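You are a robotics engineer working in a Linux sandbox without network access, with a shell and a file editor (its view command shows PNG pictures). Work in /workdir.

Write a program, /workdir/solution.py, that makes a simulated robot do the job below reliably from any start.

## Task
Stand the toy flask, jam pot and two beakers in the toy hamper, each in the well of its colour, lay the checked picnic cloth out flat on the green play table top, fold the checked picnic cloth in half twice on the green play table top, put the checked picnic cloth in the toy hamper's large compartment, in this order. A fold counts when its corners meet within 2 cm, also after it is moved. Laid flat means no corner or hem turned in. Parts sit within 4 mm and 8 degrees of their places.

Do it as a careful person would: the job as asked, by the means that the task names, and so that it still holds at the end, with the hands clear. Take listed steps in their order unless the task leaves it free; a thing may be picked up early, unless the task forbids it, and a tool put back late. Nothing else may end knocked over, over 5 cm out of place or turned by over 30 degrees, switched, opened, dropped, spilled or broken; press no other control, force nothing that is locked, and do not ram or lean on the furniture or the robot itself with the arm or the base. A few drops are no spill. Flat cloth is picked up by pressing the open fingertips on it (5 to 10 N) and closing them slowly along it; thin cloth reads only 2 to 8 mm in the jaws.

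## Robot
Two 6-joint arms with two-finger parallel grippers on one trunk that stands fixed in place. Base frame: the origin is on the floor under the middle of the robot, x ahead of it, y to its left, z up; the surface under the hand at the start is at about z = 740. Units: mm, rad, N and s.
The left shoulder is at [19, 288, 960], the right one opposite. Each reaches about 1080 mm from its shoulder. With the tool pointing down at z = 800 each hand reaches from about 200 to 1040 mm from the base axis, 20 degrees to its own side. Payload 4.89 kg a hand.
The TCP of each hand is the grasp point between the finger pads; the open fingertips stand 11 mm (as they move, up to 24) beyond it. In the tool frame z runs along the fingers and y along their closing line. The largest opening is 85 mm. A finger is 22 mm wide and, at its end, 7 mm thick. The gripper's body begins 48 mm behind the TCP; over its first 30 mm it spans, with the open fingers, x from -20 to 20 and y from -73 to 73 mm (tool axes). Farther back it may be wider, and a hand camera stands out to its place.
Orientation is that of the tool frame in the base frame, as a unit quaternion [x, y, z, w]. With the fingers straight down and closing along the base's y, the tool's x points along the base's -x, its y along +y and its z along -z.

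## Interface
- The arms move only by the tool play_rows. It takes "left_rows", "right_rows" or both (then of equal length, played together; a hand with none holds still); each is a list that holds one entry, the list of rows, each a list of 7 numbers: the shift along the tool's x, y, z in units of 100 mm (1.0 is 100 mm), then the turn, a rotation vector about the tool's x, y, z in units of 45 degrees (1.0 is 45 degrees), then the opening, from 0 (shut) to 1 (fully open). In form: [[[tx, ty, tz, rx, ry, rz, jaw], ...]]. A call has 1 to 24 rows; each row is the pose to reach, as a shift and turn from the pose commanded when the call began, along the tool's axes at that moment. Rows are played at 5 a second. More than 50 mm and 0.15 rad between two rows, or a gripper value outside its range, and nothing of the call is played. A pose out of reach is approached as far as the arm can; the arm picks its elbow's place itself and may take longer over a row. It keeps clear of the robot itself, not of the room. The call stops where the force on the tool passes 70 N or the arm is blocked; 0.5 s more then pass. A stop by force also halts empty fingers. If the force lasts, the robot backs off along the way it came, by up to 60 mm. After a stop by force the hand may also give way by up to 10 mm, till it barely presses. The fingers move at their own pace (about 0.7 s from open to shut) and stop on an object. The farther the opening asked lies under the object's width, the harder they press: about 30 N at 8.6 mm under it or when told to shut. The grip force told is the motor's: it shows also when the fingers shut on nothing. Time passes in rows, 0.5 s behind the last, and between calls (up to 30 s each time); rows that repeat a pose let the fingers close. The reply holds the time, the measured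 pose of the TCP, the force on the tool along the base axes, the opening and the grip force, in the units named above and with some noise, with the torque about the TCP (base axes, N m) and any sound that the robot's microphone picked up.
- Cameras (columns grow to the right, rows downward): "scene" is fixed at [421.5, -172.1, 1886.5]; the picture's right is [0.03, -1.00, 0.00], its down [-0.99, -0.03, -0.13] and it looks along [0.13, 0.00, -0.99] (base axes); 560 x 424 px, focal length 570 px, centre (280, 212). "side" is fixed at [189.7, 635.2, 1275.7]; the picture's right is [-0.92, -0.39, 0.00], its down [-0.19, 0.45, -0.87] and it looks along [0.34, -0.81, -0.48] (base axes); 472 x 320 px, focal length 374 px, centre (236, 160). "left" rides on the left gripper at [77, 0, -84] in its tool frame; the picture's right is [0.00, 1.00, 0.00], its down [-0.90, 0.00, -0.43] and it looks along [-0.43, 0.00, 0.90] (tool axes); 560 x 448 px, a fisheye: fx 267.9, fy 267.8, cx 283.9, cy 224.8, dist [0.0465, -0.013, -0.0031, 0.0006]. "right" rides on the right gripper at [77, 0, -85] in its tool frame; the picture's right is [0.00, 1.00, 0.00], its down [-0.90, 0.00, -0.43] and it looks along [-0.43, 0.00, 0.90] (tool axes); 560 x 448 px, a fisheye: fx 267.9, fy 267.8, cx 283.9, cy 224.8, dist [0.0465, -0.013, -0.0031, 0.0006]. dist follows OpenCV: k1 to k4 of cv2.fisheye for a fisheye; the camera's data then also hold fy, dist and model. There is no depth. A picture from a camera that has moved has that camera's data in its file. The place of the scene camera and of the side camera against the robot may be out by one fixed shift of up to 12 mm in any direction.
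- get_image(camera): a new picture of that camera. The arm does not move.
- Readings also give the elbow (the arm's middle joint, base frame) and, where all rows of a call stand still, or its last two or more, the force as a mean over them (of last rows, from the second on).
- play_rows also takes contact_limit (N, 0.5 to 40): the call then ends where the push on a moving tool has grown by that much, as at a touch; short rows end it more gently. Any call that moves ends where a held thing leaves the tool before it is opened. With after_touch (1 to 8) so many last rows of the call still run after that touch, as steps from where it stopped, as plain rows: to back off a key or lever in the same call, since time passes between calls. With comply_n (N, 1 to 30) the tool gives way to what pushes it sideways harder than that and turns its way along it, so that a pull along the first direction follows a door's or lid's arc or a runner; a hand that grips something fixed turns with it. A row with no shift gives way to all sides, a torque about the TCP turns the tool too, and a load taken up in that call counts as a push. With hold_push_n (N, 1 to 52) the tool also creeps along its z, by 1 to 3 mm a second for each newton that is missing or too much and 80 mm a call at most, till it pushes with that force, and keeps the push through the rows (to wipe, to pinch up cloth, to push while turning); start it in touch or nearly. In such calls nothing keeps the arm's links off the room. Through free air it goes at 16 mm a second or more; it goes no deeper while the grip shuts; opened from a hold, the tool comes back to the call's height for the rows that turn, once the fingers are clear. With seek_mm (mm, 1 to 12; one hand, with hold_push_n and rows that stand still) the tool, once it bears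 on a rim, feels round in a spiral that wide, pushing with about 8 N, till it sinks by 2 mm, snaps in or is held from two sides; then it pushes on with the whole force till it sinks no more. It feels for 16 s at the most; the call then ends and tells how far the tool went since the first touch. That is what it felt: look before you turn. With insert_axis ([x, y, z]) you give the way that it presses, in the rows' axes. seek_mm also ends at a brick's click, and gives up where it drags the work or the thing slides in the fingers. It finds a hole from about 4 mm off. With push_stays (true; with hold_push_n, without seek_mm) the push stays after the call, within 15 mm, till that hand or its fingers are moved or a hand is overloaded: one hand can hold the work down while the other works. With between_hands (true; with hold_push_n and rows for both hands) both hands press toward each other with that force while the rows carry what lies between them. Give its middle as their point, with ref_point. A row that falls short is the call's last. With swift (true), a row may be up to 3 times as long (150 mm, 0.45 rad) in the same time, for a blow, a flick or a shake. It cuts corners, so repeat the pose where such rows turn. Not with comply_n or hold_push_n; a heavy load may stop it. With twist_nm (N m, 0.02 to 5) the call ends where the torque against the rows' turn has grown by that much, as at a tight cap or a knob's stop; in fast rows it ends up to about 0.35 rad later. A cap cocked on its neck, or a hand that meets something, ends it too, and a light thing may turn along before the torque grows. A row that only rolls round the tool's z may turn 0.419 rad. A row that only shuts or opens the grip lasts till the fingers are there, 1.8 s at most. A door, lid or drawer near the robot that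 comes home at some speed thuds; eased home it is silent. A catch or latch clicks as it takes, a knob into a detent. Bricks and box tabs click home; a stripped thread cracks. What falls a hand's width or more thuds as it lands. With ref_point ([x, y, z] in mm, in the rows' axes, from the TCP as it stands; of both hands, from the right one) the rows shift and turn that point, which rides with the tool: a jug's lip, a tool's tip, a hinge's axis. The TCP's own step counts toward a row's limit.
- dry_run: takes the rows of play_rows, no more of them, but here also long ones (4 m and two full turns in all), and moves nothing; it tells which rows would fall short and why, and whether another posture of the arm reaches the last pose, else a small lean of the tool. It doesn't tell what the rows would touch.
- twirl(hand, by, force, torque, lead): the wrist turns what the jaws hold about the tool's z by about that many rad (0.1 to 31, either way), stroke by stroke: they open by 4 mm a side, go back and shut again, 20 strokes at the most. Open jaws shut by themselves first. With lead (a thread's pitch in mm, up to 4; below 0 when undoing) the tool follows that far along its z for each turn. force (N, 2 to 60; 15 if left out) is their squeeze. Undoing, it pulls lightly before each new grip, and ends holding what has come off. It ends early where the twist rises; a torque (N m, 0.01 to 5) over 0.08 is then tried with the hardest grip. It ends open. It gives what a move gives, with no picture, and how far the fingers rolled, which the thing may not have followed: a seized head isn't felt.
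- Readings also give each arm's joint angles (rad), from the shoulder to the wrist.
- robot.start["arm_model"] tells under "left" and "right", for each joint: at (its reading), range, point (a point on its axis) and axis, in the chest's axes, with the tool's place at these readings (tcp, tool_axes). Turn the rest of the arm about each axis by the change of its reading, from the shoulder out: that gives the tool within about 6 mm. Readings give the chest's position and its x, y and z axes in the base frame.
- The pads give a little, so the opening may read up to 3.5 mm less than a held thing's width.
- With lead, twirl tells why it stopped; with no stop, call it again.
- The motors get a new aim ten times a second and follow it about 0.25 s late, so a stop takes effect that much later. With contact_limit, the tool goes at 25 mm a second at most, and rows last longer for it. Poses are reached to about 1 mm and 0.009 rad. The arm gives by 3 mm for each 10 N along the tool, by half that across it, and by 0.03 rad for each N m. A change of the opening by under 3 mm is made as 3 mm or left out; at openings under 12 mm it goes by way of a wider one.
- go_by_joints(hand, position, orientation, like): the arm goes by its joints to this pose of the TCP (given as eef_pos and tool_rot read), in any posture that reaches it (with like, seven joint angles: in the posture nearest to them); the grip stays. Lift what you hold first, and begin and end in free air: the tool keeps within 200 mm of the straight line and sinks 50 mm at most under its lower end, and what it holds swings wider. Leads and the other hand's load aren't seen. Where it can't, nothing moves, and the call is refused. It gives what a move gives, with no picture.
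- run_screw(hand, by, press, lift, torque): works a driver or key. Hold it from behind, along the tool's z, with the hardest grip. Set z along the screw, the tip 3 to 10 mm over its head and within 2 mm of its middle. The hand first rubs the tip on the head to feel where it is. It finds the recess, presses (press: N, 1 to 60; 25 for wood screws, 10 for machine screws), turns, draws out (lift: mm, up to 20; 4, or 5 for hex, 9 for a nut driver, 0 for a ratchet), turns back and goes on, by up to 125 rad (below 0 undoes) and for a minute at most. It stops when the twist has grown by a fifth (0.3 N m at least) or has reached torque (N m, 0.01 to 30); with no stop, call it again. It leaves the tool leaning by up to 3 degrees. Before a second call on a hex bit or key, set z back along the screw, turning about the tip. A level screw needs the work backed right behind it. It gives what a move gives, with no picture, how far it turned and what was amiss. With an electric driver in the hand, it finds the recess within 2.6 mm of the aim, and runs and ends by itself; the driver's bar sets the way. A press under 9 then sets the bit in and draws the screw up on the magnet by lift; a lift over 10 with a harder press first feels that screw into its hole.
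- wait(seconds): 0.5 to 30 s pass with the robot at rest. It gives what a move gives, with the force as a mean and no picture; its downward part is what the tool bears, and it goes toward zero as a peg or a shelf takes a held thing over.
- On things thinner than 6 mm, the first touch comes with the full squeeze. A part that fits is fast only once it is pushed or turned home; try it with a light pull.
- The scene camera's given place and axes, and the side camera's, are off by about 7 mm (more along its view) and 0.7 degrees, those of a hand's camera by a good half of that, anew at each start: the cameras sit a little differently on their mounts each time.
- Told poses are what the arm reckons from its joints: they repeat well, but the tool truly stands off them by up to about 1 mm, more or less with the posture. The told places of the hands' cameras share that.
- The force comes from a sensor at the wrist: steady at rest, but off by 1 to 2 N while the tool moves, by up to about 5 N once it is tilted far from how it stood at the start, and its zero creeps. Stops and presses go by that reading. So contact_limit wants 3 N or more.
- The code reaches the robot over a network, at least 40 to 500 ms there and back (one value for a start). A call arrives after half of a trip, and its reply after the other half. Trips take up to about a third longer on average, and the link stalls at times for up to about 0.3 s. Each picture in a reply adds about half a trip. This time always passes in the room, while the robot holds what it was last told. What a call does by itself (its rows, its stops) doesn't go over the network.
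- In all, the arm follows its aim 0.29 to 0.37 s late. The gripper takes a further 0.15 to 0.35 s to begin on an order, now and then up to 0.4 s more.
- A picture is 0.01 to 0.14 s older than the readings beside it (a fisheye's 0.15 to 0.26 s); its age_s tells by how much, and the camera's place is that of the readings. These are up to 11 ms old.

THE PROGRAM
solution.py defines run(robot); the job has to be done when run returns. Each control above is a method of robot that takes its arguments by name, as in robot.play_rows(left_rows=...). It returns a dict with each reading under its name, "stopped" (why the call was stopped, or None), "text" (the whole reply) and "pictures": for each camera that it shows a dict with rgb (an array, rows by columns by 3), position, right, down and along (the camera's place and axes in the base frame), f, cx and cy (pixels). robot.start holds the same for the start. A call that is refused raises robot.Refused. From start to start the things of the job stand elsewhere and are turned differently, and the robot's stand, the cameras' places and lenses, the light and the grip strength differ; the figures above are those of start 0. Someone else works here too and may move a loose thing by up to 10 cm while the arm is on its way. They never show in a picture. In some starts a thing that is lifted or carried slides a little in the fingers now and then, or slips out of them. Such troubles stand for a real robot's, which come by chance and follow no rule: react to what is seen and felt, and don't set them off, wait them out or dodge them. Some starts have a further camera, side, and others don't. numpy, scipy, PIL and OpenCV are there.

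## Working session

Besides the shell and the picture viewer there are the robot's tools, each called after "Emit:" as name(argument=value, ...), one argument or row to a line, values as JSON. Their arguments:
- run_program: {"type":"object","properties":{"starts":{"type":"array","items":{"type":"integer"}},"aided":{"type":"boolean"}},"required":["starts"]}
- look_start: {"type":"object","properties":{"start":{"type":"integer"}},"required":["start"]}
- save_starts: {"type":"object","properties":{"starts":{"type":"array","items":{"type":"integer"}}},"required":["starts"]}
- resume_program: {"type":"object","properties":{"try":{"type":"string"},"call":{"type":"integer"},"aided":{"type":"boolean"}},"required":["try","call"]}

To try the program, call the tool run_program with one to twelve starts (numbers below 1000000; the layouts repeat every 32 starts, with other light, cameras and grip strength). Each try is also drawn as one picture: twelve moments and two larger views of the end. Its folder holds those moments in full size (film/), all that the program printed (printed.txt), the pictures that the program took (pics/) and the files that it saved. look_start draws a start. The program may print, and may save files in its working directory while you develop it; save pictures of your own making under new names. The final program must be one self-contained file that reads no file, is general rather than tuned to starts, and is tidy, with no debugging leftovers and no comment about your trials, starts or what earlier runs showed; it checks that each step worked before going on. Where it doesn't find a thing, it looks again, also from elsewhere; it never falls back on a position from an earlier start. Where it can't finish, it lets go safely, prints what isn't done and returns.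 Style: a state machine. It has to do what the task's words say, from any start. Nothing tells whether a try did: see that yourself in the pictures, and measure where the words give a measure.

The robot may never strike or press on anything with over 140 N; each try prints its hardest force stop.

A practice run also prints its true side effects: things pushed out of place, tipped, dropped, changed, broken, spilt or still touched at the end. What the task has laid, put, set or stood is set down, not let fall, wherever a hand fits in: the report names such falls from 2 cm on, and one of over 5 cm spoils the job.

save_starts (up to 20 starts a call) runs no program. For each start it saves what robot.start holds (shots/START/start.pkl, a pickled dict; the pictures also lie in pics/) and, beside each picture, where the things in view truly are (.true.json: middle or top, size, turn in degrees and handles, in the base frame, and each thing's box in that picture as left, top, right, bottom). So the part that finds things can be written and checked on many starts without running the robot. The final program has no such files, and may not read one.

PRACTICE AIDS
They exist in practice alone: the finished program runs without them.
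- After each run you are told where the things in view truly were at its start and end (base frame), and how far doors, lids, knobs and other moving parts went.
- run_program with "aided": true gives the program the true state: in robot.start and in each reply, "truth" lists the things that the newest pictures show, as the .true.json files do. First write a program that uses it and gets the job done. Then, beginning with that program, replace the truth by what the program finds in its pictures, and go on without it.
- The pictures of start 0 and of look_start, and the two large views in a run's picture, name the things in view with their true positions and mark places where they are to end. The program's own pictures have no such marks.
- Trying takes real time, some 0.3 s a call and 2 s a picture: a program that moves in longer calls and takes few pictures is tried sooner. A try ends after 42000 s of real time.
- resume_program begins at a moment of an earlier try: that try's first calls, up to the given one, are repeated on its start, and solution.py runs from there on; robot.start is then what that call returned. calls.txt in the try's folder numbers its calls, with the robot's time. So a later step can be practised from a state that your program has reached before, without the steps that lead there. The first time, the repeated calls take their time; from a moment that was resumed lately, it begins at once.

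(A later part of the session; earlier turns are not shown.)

```bash
cd /workdir; ls dev | head -100; wc -l dev/p*.py solution.py
```

```text
_e.py
_rs.py
a1.py
a10.py
a11.py
a12.py
a13.py
a14.py
a15.py
a2.py
a3.py
a4.py
a5.py
a6.py
a7.py
a8.py
a9.py
b.sh
bl.py
ch.py
cl.png
col.py
crop.py
dr.py
dry.py
dz.py
e.py
e1.py
e2.py
e3.py
e4.py
e5.py
ear.py
ed.py
ed2.py
ed3.py
ed4.py
ed5.py
ed6.py
ed7.py
f1.py
f2.py
f3.py
fake.py
fit1.py
fit2.py
flat.py
geo.py
held.py
hems.py
hems2.py
hook.py
lc.sh
ld.py
lg.py
lib0.py
lib1.py
lim.py
lz.py
m.png
m2.png
mont.py
mp.py
old
p1_base.py
p2_vision.py
p3_toys.py
p4_cloth.py
p5_plan.py
p6_job.py
pk.py
pp.py
pz.py
r0.py
r1.py
r2.py
r3.py
r4.py
rs.py
sc0.png
sc1.png
sim.py
simx.py
st.py
sum.py
t1.py
t10.py
t11.py
t12.py
t13.py
t2.py
tr.py
vc.py
vs.py
why.py
x1.py
x10.py
x11.py
x12.py
x2.py
   307 dev/p1_base.py
   134 dev/p2_vision.py
   177 dev/p3_toys.py
   198 dev/p4_cloth.py
   427 dev/p5_plan.py
   872 dev/p6_job.py
    15 dev/pk.py
    11 dev/pp.py
    13 dev/pz.py
  2175 solution.py
  4329 total
```

```bash
cd /workdir/dev; cat p6*.py
```

```text
# ---------------------------------------------------------------------------------------- the job

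class State(Enum):
    SURVEY = "find the table and the hamper"
    STAND_TOYS = "stand the toys in their wells"
    SEE_CLOTH = "see how the cloth lies"
    LAY_FLAT = "lay the cloth out flat"
    SMOOTH = "smooth the cloth"
    UNCURL = "turn a corner of the cloth out"
    FOLD_ONCE = "fold the cloth in half"
    SLIDE = "slide the folded cloth to the table's edge"
    FOLD_TWICE = "fold the cloth in half again"
    PACK = "put the cloth in the hamper"
    CHECK = "make sure that the hamper is packed"
    DONE = "done"


class HeldToy(namedtuple("HeldToy", "toy foot axis")):
    """A toy in the right hand: its foot and its axis in the tool's axes, from the tip."""

    @classmethod
    def of(cls, sighting, pose):
        return cls(sighting.toy, (sighting.level(0) - pose.tip) @ pose.rot, sighting.axis @ pose.rot)

    def seen_from(self, pose):
        axis = pose.rot @ self.axis
        return Sighting(self.toy, pose.tip + pose.rot @ self.foot + axis * self.toy.height / 2, axis)

    def standing(self, foot, yaw, tilt=0.0):
        """The hand's pose, or poses, that hold the toy with its foot there, upright or tilted."""
        lean = np.arctan2(-self.axis[0], -self.axis[2])
        pose = Pose(foot, yaw, (lean - np.sign(lean) * tilt) * heading(yaw), 2 * self.toy.radius - 5)
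        return pose.shifted(-pose.rot @ self.foot)

    def lying(self, spot, top_bearing):
        """The hand's pose, or poses, that lay the toy on its side at the spot."""
        return self.standing(spot + self.toy.radius * UP, wrap(top_bearing + np.pi * (self.axis[0] > 0)), np.pi / 2)


class Job:
    """The state machine: each state's method looks, acts once and returns the next state."""

    MOST_VISITS = {State.SURVEY: 5, State.STAND_TOYS: 24, State.SEE_CLOTH: 250, State.LAY_FLAT: 40, State.SMOOTH: 70,
                   State.UNCURL: 50, State.SLIDE: 30}
    MOST_TROUBLES_IN_A_ROW = 5
    TOY_CARRY_Z = TABLE_Z + 63

    def __init__(self, robot):
        self.arms = Arms(robot)
        self.first_views = [View(picture, np.zeros(6)) for name, picture in robot.start["pictures"].items() if name != "side"]
        self.room = self.cloth = self.cloth_place = None
        self.toy_taken_at = None
        self.tried, self.shares, self.smoothed, self.uncurled = [], [], [], []
        self.folds_begun, self.cloth_steps_done = 0, 0
        self.overrun, self.lengths = -1.0, None
        self.visits = Counter()

    def work(self):
        state, troubles = State.SURVEY, Counter()
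        while state is not State.DONE:
            self.visits[state] += 1
            if self.visits[state] > self.MOST_VISITS.get(state, 10) or troubles[state] >= self.MOST_TROUBLES_IN_A_ROW:
                break
            if state is not State.SEE_CLOTH: print("==", state.name)  #DBG
            try:
                troubles[state], state = 0, getattr(self, state.name.lower())()
            except Trouble as trouble:
                print(f"While trying to {state.value}: {trouble}")
                self.let_go()
                if state not in (State.SURVEY, State.STAND_TOYS):
                    troubles[state] += 1
                    state = State.SEE_CLOTH
        self.let_go()

    def steps_left(self):
        toys_stand = self.room and len(self.room.stood) == len(TOYS)
        cloth_steps = [State.LAY_FLAT, State.FOLD_ONCE, State.FOLD_TWICE, State.PACK]
        return [State.STAND_TOYS] * (not toys_stand) + cloth_steps[self.cloth_steps_done:]

    # ------------------------------------------------------------------------------------ moving about

    def travel(self, goals, height=TRAVEL_Z):
        stations = self.room.way(self.arms.poses(), goals, height)
        if stations is None:
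            raise Trouble("there is no free way for the hands")
        self.arms.move(*stations)

    def look_at(self, point, *viewpoint):
        self.travel({LEFT: PARKED[LEFT], RIGHT: self.room.viewpoint(point, *viewpoint)})
        return self.arms.look()

    def lift(self, hands, height, opening):
        """Opens the hands, so that neither finger sinks, and draws them back along their fingers."""
        poses = {hand: pose.but(opening=opening).shifted(max(opening - pose.opening, 0) / 2 * abs(pose.rot[2, 1]) * UP)
                 for hand, pose in self.arms.poses(hands).items()}
        with suppress(Trouble):
            self.arms.move(poses, {}, {hand: pose.shifted(-height * pose.rot[:, 2]) for hand, pose in poses.items()}, step=20)

    def let_go(self):
        """Puts down whatever the hands hold and takes them out of the way."""
        for step in (self.put_toy_back, self.put_cloth_down, self.open_hands, lambda: self.travel(PARKED)):
            try:
                if self.room:
                    step()
            except Trouble as trouble:
                print(f"While letting go: {trouble}")

    def open_hands(self):
        shut = [hand for hand in HANDS if self.arms.asked[hand] < 40]
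        if shut:
            self.lift(shut, 20, 44.0)

    # ------------------------------------------------------------------------------------ the room

    def survey(self):
        """Finds the table and the hamper, and from the wells how the right camera sits on its mount."""
        views, self.first_views = self.first_views or [self.arms.look(name) for name in ("scene", *HANDS)], None
        table = find_table(views)
        hampers = [(view, find_hamper(view, table)) for view in views] if table else []
        hampers = [(norm(view.position - at(found.origin, TABLE_Z)), found) for view, found in hampers if found]
        if not hampers:
            self.arms.move({hand: pose.shifted((-25, 25, 25)) for hand, pose in self.arms.poses().items()})
            raise Trouble("the table and the hamper are not in sight")
        self.room = room = Room(table, min(hampers, key=lambda entry: entry[0])[1])
        sights = []
        for spot, distance, yaw in (((WELL_ROW_X, 0), 215, -0.4), ((WELL_ROW_X, 0), 215, 1.9), ((0, -60), 340, 1.57)):
            view = self.look_at(at(room.hamper.world(spot), WELL_RIM_Z), distance + 15 * (self.visits[State.SURVEY] - 1), yaw)
            room.hamper = find_hamper(view, table) or room.hamper
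            sights.append((view, room.hamper))
        self.arms.mount_error, room.hamper = calibrate(sights, room.hamper)
        overview = self.look_at(at(table.world((-40, -100)), TABLE_Z), 440)
        closer = find_table([overview, *(view for view, _ in sights)])
        room.table = closer if closer and norm(closer.origin - table.origin) < 50 else table
        KEEP.update(cal=self.arms.mount_error, hamper=tuple(room.hamper))  #DBG
        return State.STAND_TOYS

    def follow_hamper(self, view):
        """Takes over the hamper's place from its wells, else from its outline; tells whether it was moved far."""
        room = self.room
        wells = {toy: find_well(view, toy, room.hamper) for toy in TOYS if toy not in room.stood}
        if all(found is None for found in wells.values()):
            wells = {toy: self.seat_of(toy, view) for toy in room.stood}
        shifts = [found[:2] - room.hamper.world(toy.well) for toy, found in wells.items() if found is not None]
        print("hamper", np.round(shifts, 1).tolist())  #DBG
        if shifts:
            shift = np.median(shifts, axis=0)
            room.hamper = Frame(room.hamper.origin + shift * ramp(norm(shift), 0.0, 2.0), room.hamper.yaw)
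            return False
        seen = find_hamper(view, room.table)
        if seen is None:
            raise Trouble("the hamper is not in sight")
        print("hamper outline", seen.origin - room.hamper.origin, np.degrees(seen.yaw - room.hamper.yaw).round(1))  #DBG
        moved = norm(seen.origin - room.hamper.origin) + 100 * abs(seen.yaw - room.hamper.yaw) > 8
        if moved:
            room.hamper = seen
        return moved

    # ------------------------------------------------------------------------------------ the toys

    def stand_toys(self):
        waiting = [toy for toy in TOYS if toy not in self.room.stood]
        if not waiting:
            return State.SEE_CLOTH
        toy = min(waiting, key=lambda toy: self.visits[toy] // 4)
        self.visits[toy] += 1
        if toy not in self.room.loose:
            self.search_toy(toy)
        elif self.room.loose[toy].upright:
            self.put_in_well(self.room.loose.pop(toy))
        else:
            self.stand_up(self.room.loose.pop(toy))
        return State.STAND_TOYS

    def search_toy(self, wanted):
        """Looks from one place after another till the toy is seen, noting the other toys on the way."""
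        room = self.room
        room.loose = {}
        for spot, yaw, aslant in (((20, -180), 1.57, 0.42), ((0, 0), 0.1, 0.1), ((40, -180), 0.0, 0.42), ((190, -40), 0.0, 0.3),
                                  ((-40, -420), 0.0, 0.3), ((180, -420), 0.0, 0.3), ((0, 0), 1.57, 0.42)):
            view = self.look_at(at(room.hamper.world(spot), WELL_RIM_Z), 330, yaw, aslant)
            if aslant < 0.2:
                self.follow_hamper(view)
                room.stood += [toy for toy in TOYS if toy not in room.stood and self.is_in_well(toy, view)]
            found = [find_toy(view, toy, room.table, room.hamper) for toy in TOYS if toy not in (*room.stood, *room.loose)]
            room.loose.update({sighting.toy: sighting for sighting in found if sighting})
            if wanted in (*room.stood, *room.loose):
                return
        raise Trouble(f"the {wanted.name} is not in sight")

    def seat_of(self, toy, view):
        """The toy's middle, if the view shows it standing in its well; else None."""
        expected = self.room.in_well(toy)
        seen = expected.fitted(view, LEVEL_AXES)
        print("in well", toy.name, norm(seen.middle - expected.middle).round(1), round(seen.likeness(view, view.colour(toy.colour)), 2))  #DBG
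        if norm(seen.middle - expected.middle) < 5 and seen.likeness(view, view.colour(toy.colour)) > 0.6:
            return seen.middle
        return None

    def is_in_well(self, toy, view):
        return self.seat_of(toy, view) is not None

    def toy_grip(self, sighting, purposes):
        """The best pose to take the toy in, and a function that gives the pose to put it down in once it is held.

        Each purpose gives a choice of such poses for a held toy; the first that can be served is taken.
        """
        room, toy = self.room, sighting.toy
        away = bearing(sighting.middle - ARM_BASE[RIGHT])
        turns = np.arange(-2.4, 2.5, 0.2) if sighting.upright else wrap(bearing(sighting.axis) - away + np.array([0, np.pi]))
        yaw, lean = (grid.ravel() for grid in np.meshgrid(away + turns, np.arange(-1.1, 1.11, 0.1)))
        grips = Pose(sighting.level(toy.grip_at), yaw, lean[:, None] * heading(yaw), 2 * toy.radius + 18)
        grips = grips.shifted((10 if sighting.upright else 6) * grips.rot[..., 2])
        slack = np.minimum(room.slack(RIGHT, grips), room.slack(RIGHT, grips.shifted(70 * UP)))
        ideal = np.zeros(2) if sighting.upright else -np.pi / 4 * sighting.axis[:2]
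        costs = 2 * norm(grips.lean - ideal) + 0.1 * np.abs(yaw - np.pi / 2) - ramp(slack, 0, 15)
        for places, index in product(purposes, sorted(np.flatnonzero(slack > 0), key=costs.__getitem__)[:80]):
            ends = places(HeldToy.of(sighting, grips[index]))
            free = np.minimum(room.slack(RIGHT, ends.shifted(4 * UP)), room.slack(RIGHT, ends.shifted(60 * UP))) > 0
            if free.any():
                return grips[index], lambda held: places(held)[tuple(np.argwhere(free)[0])]
        raise Trouble(f"the {toy.name} can't be reached")

    def take_toy(self, sighting, *purposes):
        """Takes the toy, looking again from above it and once more before the jaws shut."""
        arms, toy = self.arms, sighting.toy
        for _ in range(3):
            grip, place = self.toy_grip(sighting, purposes)
            self.travel({RIGHT: grip.shifted(UP * (toy.height - toy.grip_at + 35))})
            seen, sighting = sighting, find_toy(arms.look(), toy, self.room.table, self.room.hamper)
            if sighting is None or sighting.upright != seen.upright:
                raise Trouble(f"the {toy.name} is not where it was")
            if norm(sighting.level(0) - seen.level(0)) < 5:
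                break
        grip = grip.shifted(sighting.middle - seen.middle)
        touched = arms.move({RIGHT: grip.but(tip=at(grip.tip, arms.pose(RIGHT).tip[2] - 10))}, {RIGHT: grip}, contact_limit=6)
        view = arms.look()
        seen = sighting.fitted(view, LEVEL_AXES)
        print("take", toy.name, "lean %.1f" % norm(grip.lean), seen.middle - sighting.middle, round(seen.likeness(view, view.colour(toy.colour)), 2))  #DBG
        if touched or norm(seen.middle - sighting.middle) > 4 or seen.likeness(view, view.colour(toy.colour)) < 0.5:
            raise Trouble(f"the {toy.name} is not between the jaws")
        self.toy_taken_at = grip.but(opening=2 * toy.radius - 5)
        arms.move({RIGHT: self.toy_taken_at}, hold=2)
        if abs(arms.width(RIGHT) - 2 * toy.radius) > 3.8:
            raise Trouble(f"the jaws did not shut on the {toy.name}")
        return HeldToy.of(seen.fitted(arms.look(), LEVEL_AXES), arms.pose(RIGHT)), place

    def after_sliding(self, held, view):
        """The held toy as it now sits in the jaws."""
        pose = self.arms.pose(RIGHT)
        seen = held.seen_from(pose).fitted(view, np.eye(3), pose.rot[:, 1])
        if seen.likeness(view, view.colour(held.toy.colour)) < 0.4:
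            raise Trouble(f"the {held.toy.name} has shifted in the jaws")
        now = HeldToy.of(seen, pose)
        print("slid", now.foot - held.foot, (now.axis - held.axis)[0] * 57 // 1)  #DBG
        return now if norm((now.foot - held.foot) / (2.0, 2.0, 3.0)) > 1 else held

    def put_in_well(self, sighting):
        arms, room, toy = self.arms, self.room, sighting.toy
        turns = np.array([1.57, 1.3, 1.85, -1.57])
        held, place = self.take_toy(sighting, lambda held: held.standing(room.in_well(toy).level(0), room.hamper.yaw + turns))
        above = (self.TOY_CARRY_Z - HAMPER_FLOOR_Z) * UP
        for reach in (1.3, 2.6, 2.0):
            for _ in range(3):
                beside = place(held).shifted(above + at(48 * heading(room.hamper.yaw), 0))
                self.travel({RIGHT: room.reaching(RIGHT, beside)}, beside.tip[2])
                view = arms.look()
                if not self.follow_hamper(view):
                    break
            held = self.after_sliding(held, view)
            if self.feel_for_well(place(held), above, reach):
                break
        else:
            raise Trouble(f"the {toy.name} does not go into its well")
        self.release_toy()
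        if self.is_in_well(toy, arms.look()):
            room.stood.append(toy)

    def feel_for_well(self, seated, above, reach):
< truncated lines 281-621 >
...    (one, other), shift = self.flaws()[0]
        cloth, middle, along = self.cloth, (one + other) / 2, unit(other - one)
        self.smoothed.append(middle)
        for inset in (16, 40, 70, 100):
            line = middle + inset * unit(cloth.centre - middle) + np.arange(-170, 171)[:, None] * along
            line = line[[cloth.depth(point) > 0 for point in line]]
            stroke = max(CLOTH_SIDE + 8 - len(line), 8) / 2 * along
            if found := self.strokes(line[[9, -10]], (shift - stroke, shift + stroke)):
                poses, apart = found
                self.reach_cloth(poses)
                self.arms.move(*[poses] * 6, apart, step=3, hold=1, hold_push_n=5)
                print("pulled", [TID(p) for p in (one, other)], int(norm(other - one)), inset, int(norm(shift)), [(round(self.arms.pose(h).tip[2] - 740, 1), round(float(norm(poses[h].lean)), 1)) for h in HANDS])  #DBG
                self.lift(HANDS, 40, 0.0)
                return State.SEE_CLOTH
        return self.flattening_step()

    def uncurl(self):
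        """Sweeps a fingertip out to a corner, just above the cloth, which turns a curl over, and presses that flat."""
        corner = self.curls()[0]
        self.uncurled.append(corner)
        outward = unit(corner - self.cloth.centre)
        found = self.strokes([corner - 58 * outward], [52 * outward])
        if not found:
            return self.flattening_step()
        above, ends = found
        self.reach_cloth(above)
        low, ends = (shifted(station, dict.fromkeys(HANDS, -3.5 * UP)) for station in (above, ends))
        self.arms.move(low, {}, ends, step=5, hold=1)
        if self.room.table.beyond(TABLE_HALF, corner) < 0:
            self.arms.move(ends, hold=6, hold_push_n=5)
        print("swept", TID(corner - 8 * outward), int(-self.cloth.depth(corner)), [(round(self.arms.pose(h).tip[2] - 740, 1), round(float(norm(ends[h].lean)), 1)) for h in ends])  #DBG
        self.lift(ends, 40, 0.0)
        return State.SEE_CLOTH

    def strokes(self, spots, shifts):
        """Poses of shut fingertips just above one or two spots of the cloth and their poses after the shifts, or None."""
        room, line = self.room, bearing(spots[1] - spots[0] if len(spots) == 2 else shifts[0])
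        sites = [[Site(at(spot, TABLE_Z + 8), line + skew, 0.2 * abs(skew)) for skew in (0, -0.8, 0.8, 1.57)] for spot in spots]
        ways = [grips for hands in permutations(HANDS, len(spots)) for grips in room.grips(dict(zip(hands, sites)), 0.0)]
        for poses in map(poses_of, sorted(ways, key=lambda grips: sum(grip.cost for grip in grips.values()))):
            ends = {hand: room.reaching(hand, poses[hand].shifted(at(shift, 0))) for hand, shift in zip(poses, shifts)}
            if room.is_clear({**PARKED, **poses}, [ends]) and room.way(self.arms.poses(), poses, TRAVEL_Z):
                return poses, ends
        return None

    # ------------------------------------------------------------------------------------ folding and packing

    def fold_once(self):
        """Lifts the cloth by a ridge along one of its middle lines, so that its halves hang together, and lays it."""
        plans = []
        for left, right in zip(self.cloth.middles, np.roll(self.cloth.middles, 2, axis=0)):
            start, inward = Frame((left + right) / 2, bearing(left_of(right - left))), 15 * unit(right - left)
            sites = [[Site(at(spot, TABLE_Z + 8), start.yaw, 0.0)] for spot in (left + inward, right - inward)]
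            ways = [way for order in permutations(sites) for way in self.room.grips(dict(zip(HANDS, order)), FOLD_PINCH)]
            plans.append(self.room.plan_on_table(ways, start, FOLD_HOLD))
        plan = min(filter(None, plans), key=lambda plan: plan.cost, default=None)
        if plan is None:
            return State.LAY_FLAT
        print("plan cost %.1f swing %.1f lead %d" % (plan.cost, plan.swing, np.degrees(plan.goal.yaw)), plan.goal.origin, "end leans", [round(float(norm(p.lean)), 1) for p in plan.lay[-1].values()])  #DBG
        self.pinch(plan.grips, 8, upright=True)
        self.carry(plan.carry[:1], 22)
        self.carry(plan.carry[1:], 22)
        self.folds_begun, self.cloth_place = 1, plan.goal.world((-CLOTH_SIDE / 4, 0))
        self.arms.move(*plan.lay, step=21)
        self.lift(HANDS, 35, 30.0)
        return State.SEE_CLOTH

    def is_folded(self, cloth, folds):
        """Layers that lie askew on each other make the outline larger than its share of the cloth's sides."""
        parts = np.roll([1.0, 0.5, 1.0, 0.5], cloth.sides.argmax()) if folds == 1 else 0.5
        excess = cloth.sides / parts - CLOTH_SIDE
        overhangs = self.room.table.beyond(TABLE_HALF, cloth.box).max() > 0
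        return (cloth.unevenness < (24 if overhangs else 18) and excess.max() < (24 if folds == 1 else 34)
                and excess.min() > (-90 if overhangs else -28 if folds == 1 else -46))

    def is_neat(self, cloth, folds):
        """A fresh fold is held to a closer outline, and may not bulge as it does where a layer has been left behind."""
        bulge = cloth.bulge(self.look_beside(), 2 if folds == 1 else 40)
        print("neat", folds, round(float(bulge), 1))  #DBG
        if folds == 1:
            return bulge < 12.5 and cloth.unevenness < 14
        return bulge < 8.5 and cloth.unevenness < 12 and cloth.sides.max() < 159.5

    @property
    def overhang(self):
        """How far the end that is taken next may stand out over the table's edge without drooping much."""
        return FOLD_OVERHANG if self.cloth_steps_done == 3 else OPEN_END_OVERHANG

    def cloth_frame(self):
        """The frame in the middle of the folded cloth, with x away from the end that is taken next, and its half size."""
        box = self.cloth.box
        halves = side_middles(box) - box.mean(axis=0)
        ahead = np.argmax((self.cloth_steps_done == 2) * norm(halves) + 0.1 * halves @ heading(self.room.table.yaw))
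        return Frame(box.mean(axis=0), bearing(halves[ahead])), norm(halves[[ahead, ahead - 1]])

    def next_route(self, strip):
        """The cost and the stations of the next step for cloth that lies so, and how far it is drawn in on the way."""
        room = self.room
        if self.cloth_steps_done == 3:
            place = Frame(room.table.local(room.compartment.origin), room.hamper.yaw - room.table.yaw)
            return *room.stations(strip.packing(place)), 0
        for drawn in (0, 50, 95):
            cost, route = room.stations(strip.folding(drawn))
            if cost < 1.5:
                break
        return cost + drawn / 250, route, drawn

    def strip(self):
        """The folded cloth in the table's frame. An overhanging end doesn't show well, so it goes by the earlier lengths."""
        seen = Strip.of(self.room.table.local(self.cloth.box))
        if self.lengths is None or seen.overhang.max() < -3:
            return seen
        return seen._replace(near=seen.far + unit(seen.near - seen.far) * self.lengths[:, None])

    def is_lined_up(self):
        """The cloth lies square to the near edge with its end close by, at a place that suits the next step."""
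        strip = self.strip()
        short = (self.overhang - strip.overhang.mean(), 0)
        print("edge", self.room.table.world((-250, 0)), "overhang", strip.overhang, self.lengths)  #DBG
        return (abs(self.cloth_frame()[0].yaw - self.room.table.yaw) < 0.12 and short[0] < 50
                and strip.overhang.max() < (-3 if self.lengths is None else self.overhang + 4.5)
                and self.next_route(strip._replace(near=strip.near - short, far=strip.far - short))[0] < 2)

    def slide(self):
        """Lines the folded cloth up with the near edge; once it is, pushes its end out as far as it bears itself."""
        room, strip = self.room, self.strip()
        start, half = self.cloth_frame()
        if self.is_lined_up():
            self.lengths = norm(strip.far - strip.near)
            start = start._replace(yaw=room.table.yaw + bearing(left_of(strip.near[1] - strip.near[0])))
            places = [room.table.local(start.origin) - (self.overhang - self.overrun - strip.overhang.mean(), 0)]
        else:
            if self.lengths is not None:
                self.overrun = float(np.clip(strip.overhang.mean() - self.overhang, 0, 3))
            self.lengths = None
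            corners = (half + (0, 4)) * list(product((-1, 1), repeat=2)) + (half[0] - self.overhang - TABLE_HALF[0], 0)
            costs = {y: self.next_route(Strip.of(corners + (0, y)))[0] for y in (0, -20, 15, 30, -40, -70, -110, -150)}
            places = [(half[0] + 12 - TABLE_HALF[0], y) for y in sorted(costs, key=lambda y: costs[y] + abs(y) / 300)
                      if costs[y] < 2]
        stations, place = self.sliding_plan(start, half[0] - 50 if self.cloth_steps_done == 2 else 0, places)
        print("slide", np.array(place), start.origin - room.table.world(place), round(float(start.yaw), 2), [" ".join("%d" % round(10 * norm(s[h].lean)) for s in stations) for h in stations[0]])  #DBG
        self.reach_cloth({hand: pose.shifted(2 * UP) for hand, pose in stations[0].items()})
        self.arms.move(*[stations[0]] * 5, *stations, step=14 if self.lengths is None else 7, hold=1, hold_push_n=7)
        self.cloth_place = room.table.world((half[0] - TABLE_HALF[0], place[1]))
        self.lift(stations[0], 30, 65.0)
        return State.SEE_CLOTH

    def sliding_plan(self, start, spread, places):
        """The stations of the best slide to one of the places, and that place; with no spread one hand does it."""
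        room, plans = self.room, []
        for place, beside in product(places, (0, 35) if spread else (0,)):
            spots, goal = list({(-spread, beside), (spread, beside)}), Frame(room.table.world(place), room.table.yaw)
            for yaw in (start.yaw, start.yaw - 2 * np.pi * np.sign(start.yaw) / len(spots)):
                plans += [(*way, place) for way in room.slides(spots, start._replace(yaw=yaw), goal)]
            if any(cost < 1.5 for cost, *_ in plans):
                break
        if not plans:
            raise Trouble("the cloth is out of the hands' reach")
        return min(plans, key=lambda plan: plan[0])[1:]

    def scoop(self, route):
        """Takes the overhanging end by its side edges, close to the table; on a miss the hands go back the way they came."""
        arms, ahead = self.arms, at(heading(self.room.table.yaw), 0)
        above, beside = (shifted(station, dict.fromkeys(HANDS, -6 * ahead)) for station in route.enter[:2])
        self.reach_cloth(above)
        if arms.move(beside, step=6, contact_limit=5):
            arms.move(above, step=8)
            raise Trouble("a finger has come down on the table's edge")
        shifts = {hand: self.feel_edge(hand, route.enter[1][hand], ahead) for hand in HANDS}
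        beside, under, *shut = (shifted(station, shifts) for station in (*route.enter[1:], *route.shut))
        arms.move(beside, under, step=6)
        PICS(self, "under")  #DBG
        self.lengths = None
        arms.move(*shut, hold=2)
        PICS(self, "shut")  #DBG
        if min(map(arms.width, HANDS)) < 1.4:
            with suppress(Trouble):
                arms.move(*shut[::-1], under)
            arms.move(under, beside, above, step=8)
            raise Trouble("the jaws have missed a layer of the cloth")

    def feel_edge(self, hand, pose, ahead):
        """The shift that puts the hand's lower finger as close to the table's edge as the pose means it to be."""
        gap = GRIP_OFF_EDGE - FINGER_HALF_WIDTH
        touched = self.arms.move({hand: pose.shifted((gap + 7) * ahead)}, step=1.2, hold=1, contact_limit=4)
        reached = (self.arms.pose(hand).tip - pose.tip) @ ahead
        print("felt", hand, touched, "x %.1f off %.1f" % (self.arms.pose(hand).tip[0] + 11, reached - gap), self.arms.readings[hand + "_contact_force"])  #DBG
        shift = np.clip(reached - gap - 1, -6, 5) * touched * ahead
        self.arms.move({hand: pose.shifted(shift)})
        return shift

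    def set_down(self, land, leave):
        self.carry(land, 15)
        PICS(self, "down")  #DBG
        with suppress(Trouble):
            self.arms.move(leave[0], hold=2)
        self.arms.move(leave[1], {}, {}, *leave[2:], step=8)

    def fold_twice(self):
        """Turns the near end over onto the far one, looking halfway where the far corners have slid to."""
        table, strip = self.room.table, self.strip()
        _, route, drawn = self.next_route(strip)
        self.scoop(route)
        self.carry(route.lift, 15)
        expected = -drawn * heading(table.yaw)
        shifts = dict(zip(HANDS, at(self.cloth.slid(self.arms.look(), table.world(strip.far), expected) - expected, 0)))
        print("up", drawn, TS())  #DBG
        self.folds_begun = 2
        self.cloth_place = table.world(strip.far.mean(axis=0) - (drawn + CLOTH_SIDE / 4, 0))
        self.set_down(*([shifted(station, shifts) for station in part] for part in (route.land, route.leave)))
        return State.SEE_CLOTH

    def pack(self):
        """Lifts the cloth by its last fold, which leaves the corners undisturbed, and lays it in the hamper."""
        self.see_hamper()
        cost, route, _ = self.next_route(self.strip())
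        if np.isinf(cost):
            raise Trouble("there is no free way into the hamper")
        self.scoop(route)
        self.carry(route.lift[:1] * 3 + route.lift[1:-1], 16)
        self.carry(route.lift[-1:] * 2, 22)
        self.cloth_place = self.room.compartment.origin
        self.set_down(route.land, route.leave)
        return State.CHECK

    def see_hamper(self):
        for _ in range(3):
            view = self.look_at(at(self.room.hamper.origin, HAMPER_FLOOR_Z), 300)
            if not self.follow_hamper(view):
                break
        return view

    def check(self):
        room, view = self.room, self.see_hamper()
        room.stood = [toy for toy in TOYS if room.in_well(toy).likeness(view, view.colour(toy.colour)) > 0.35]
        cloth = Cloth(view, room.table, room.hamper, HAMPER_FLOOR_Z + 6)
        print("END", TS(), [round(room.in_well(toy).likeness(view, view.colour(toy.colour)), 2) for toy in TOYS], *(("share %.2f" % cloth.share, cloth.sides.round(), "unev %.1f" % cloth.unevenness, room.compartment.local(cloth.centre)) if cloth.seen else ()))  #DBG
        if cloth.seen: print("neat", 3, round(float(cloth.bulge(self.look_beside(), 40)), 1))  #DBG
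        if len(room.stood) < len(TOYS):
            return State.STAND_TOYS
        if cloth.seen and self.is_folded(cloth, 2) and room.compartment.beyond(COMPARTMENT_HALF, cloth.outline).max() < 8:
            self.cloth_steps_done = 4
            return State.DONE
        self.folds_begun = 0
        return State.SEE_CLOTH


def run(robot):
    job = Job(robot)
    job.work()
    if job.steps_left():
        print("Not done: " + "; ".join(step.value for step in job.steps_left()) + ".")
```

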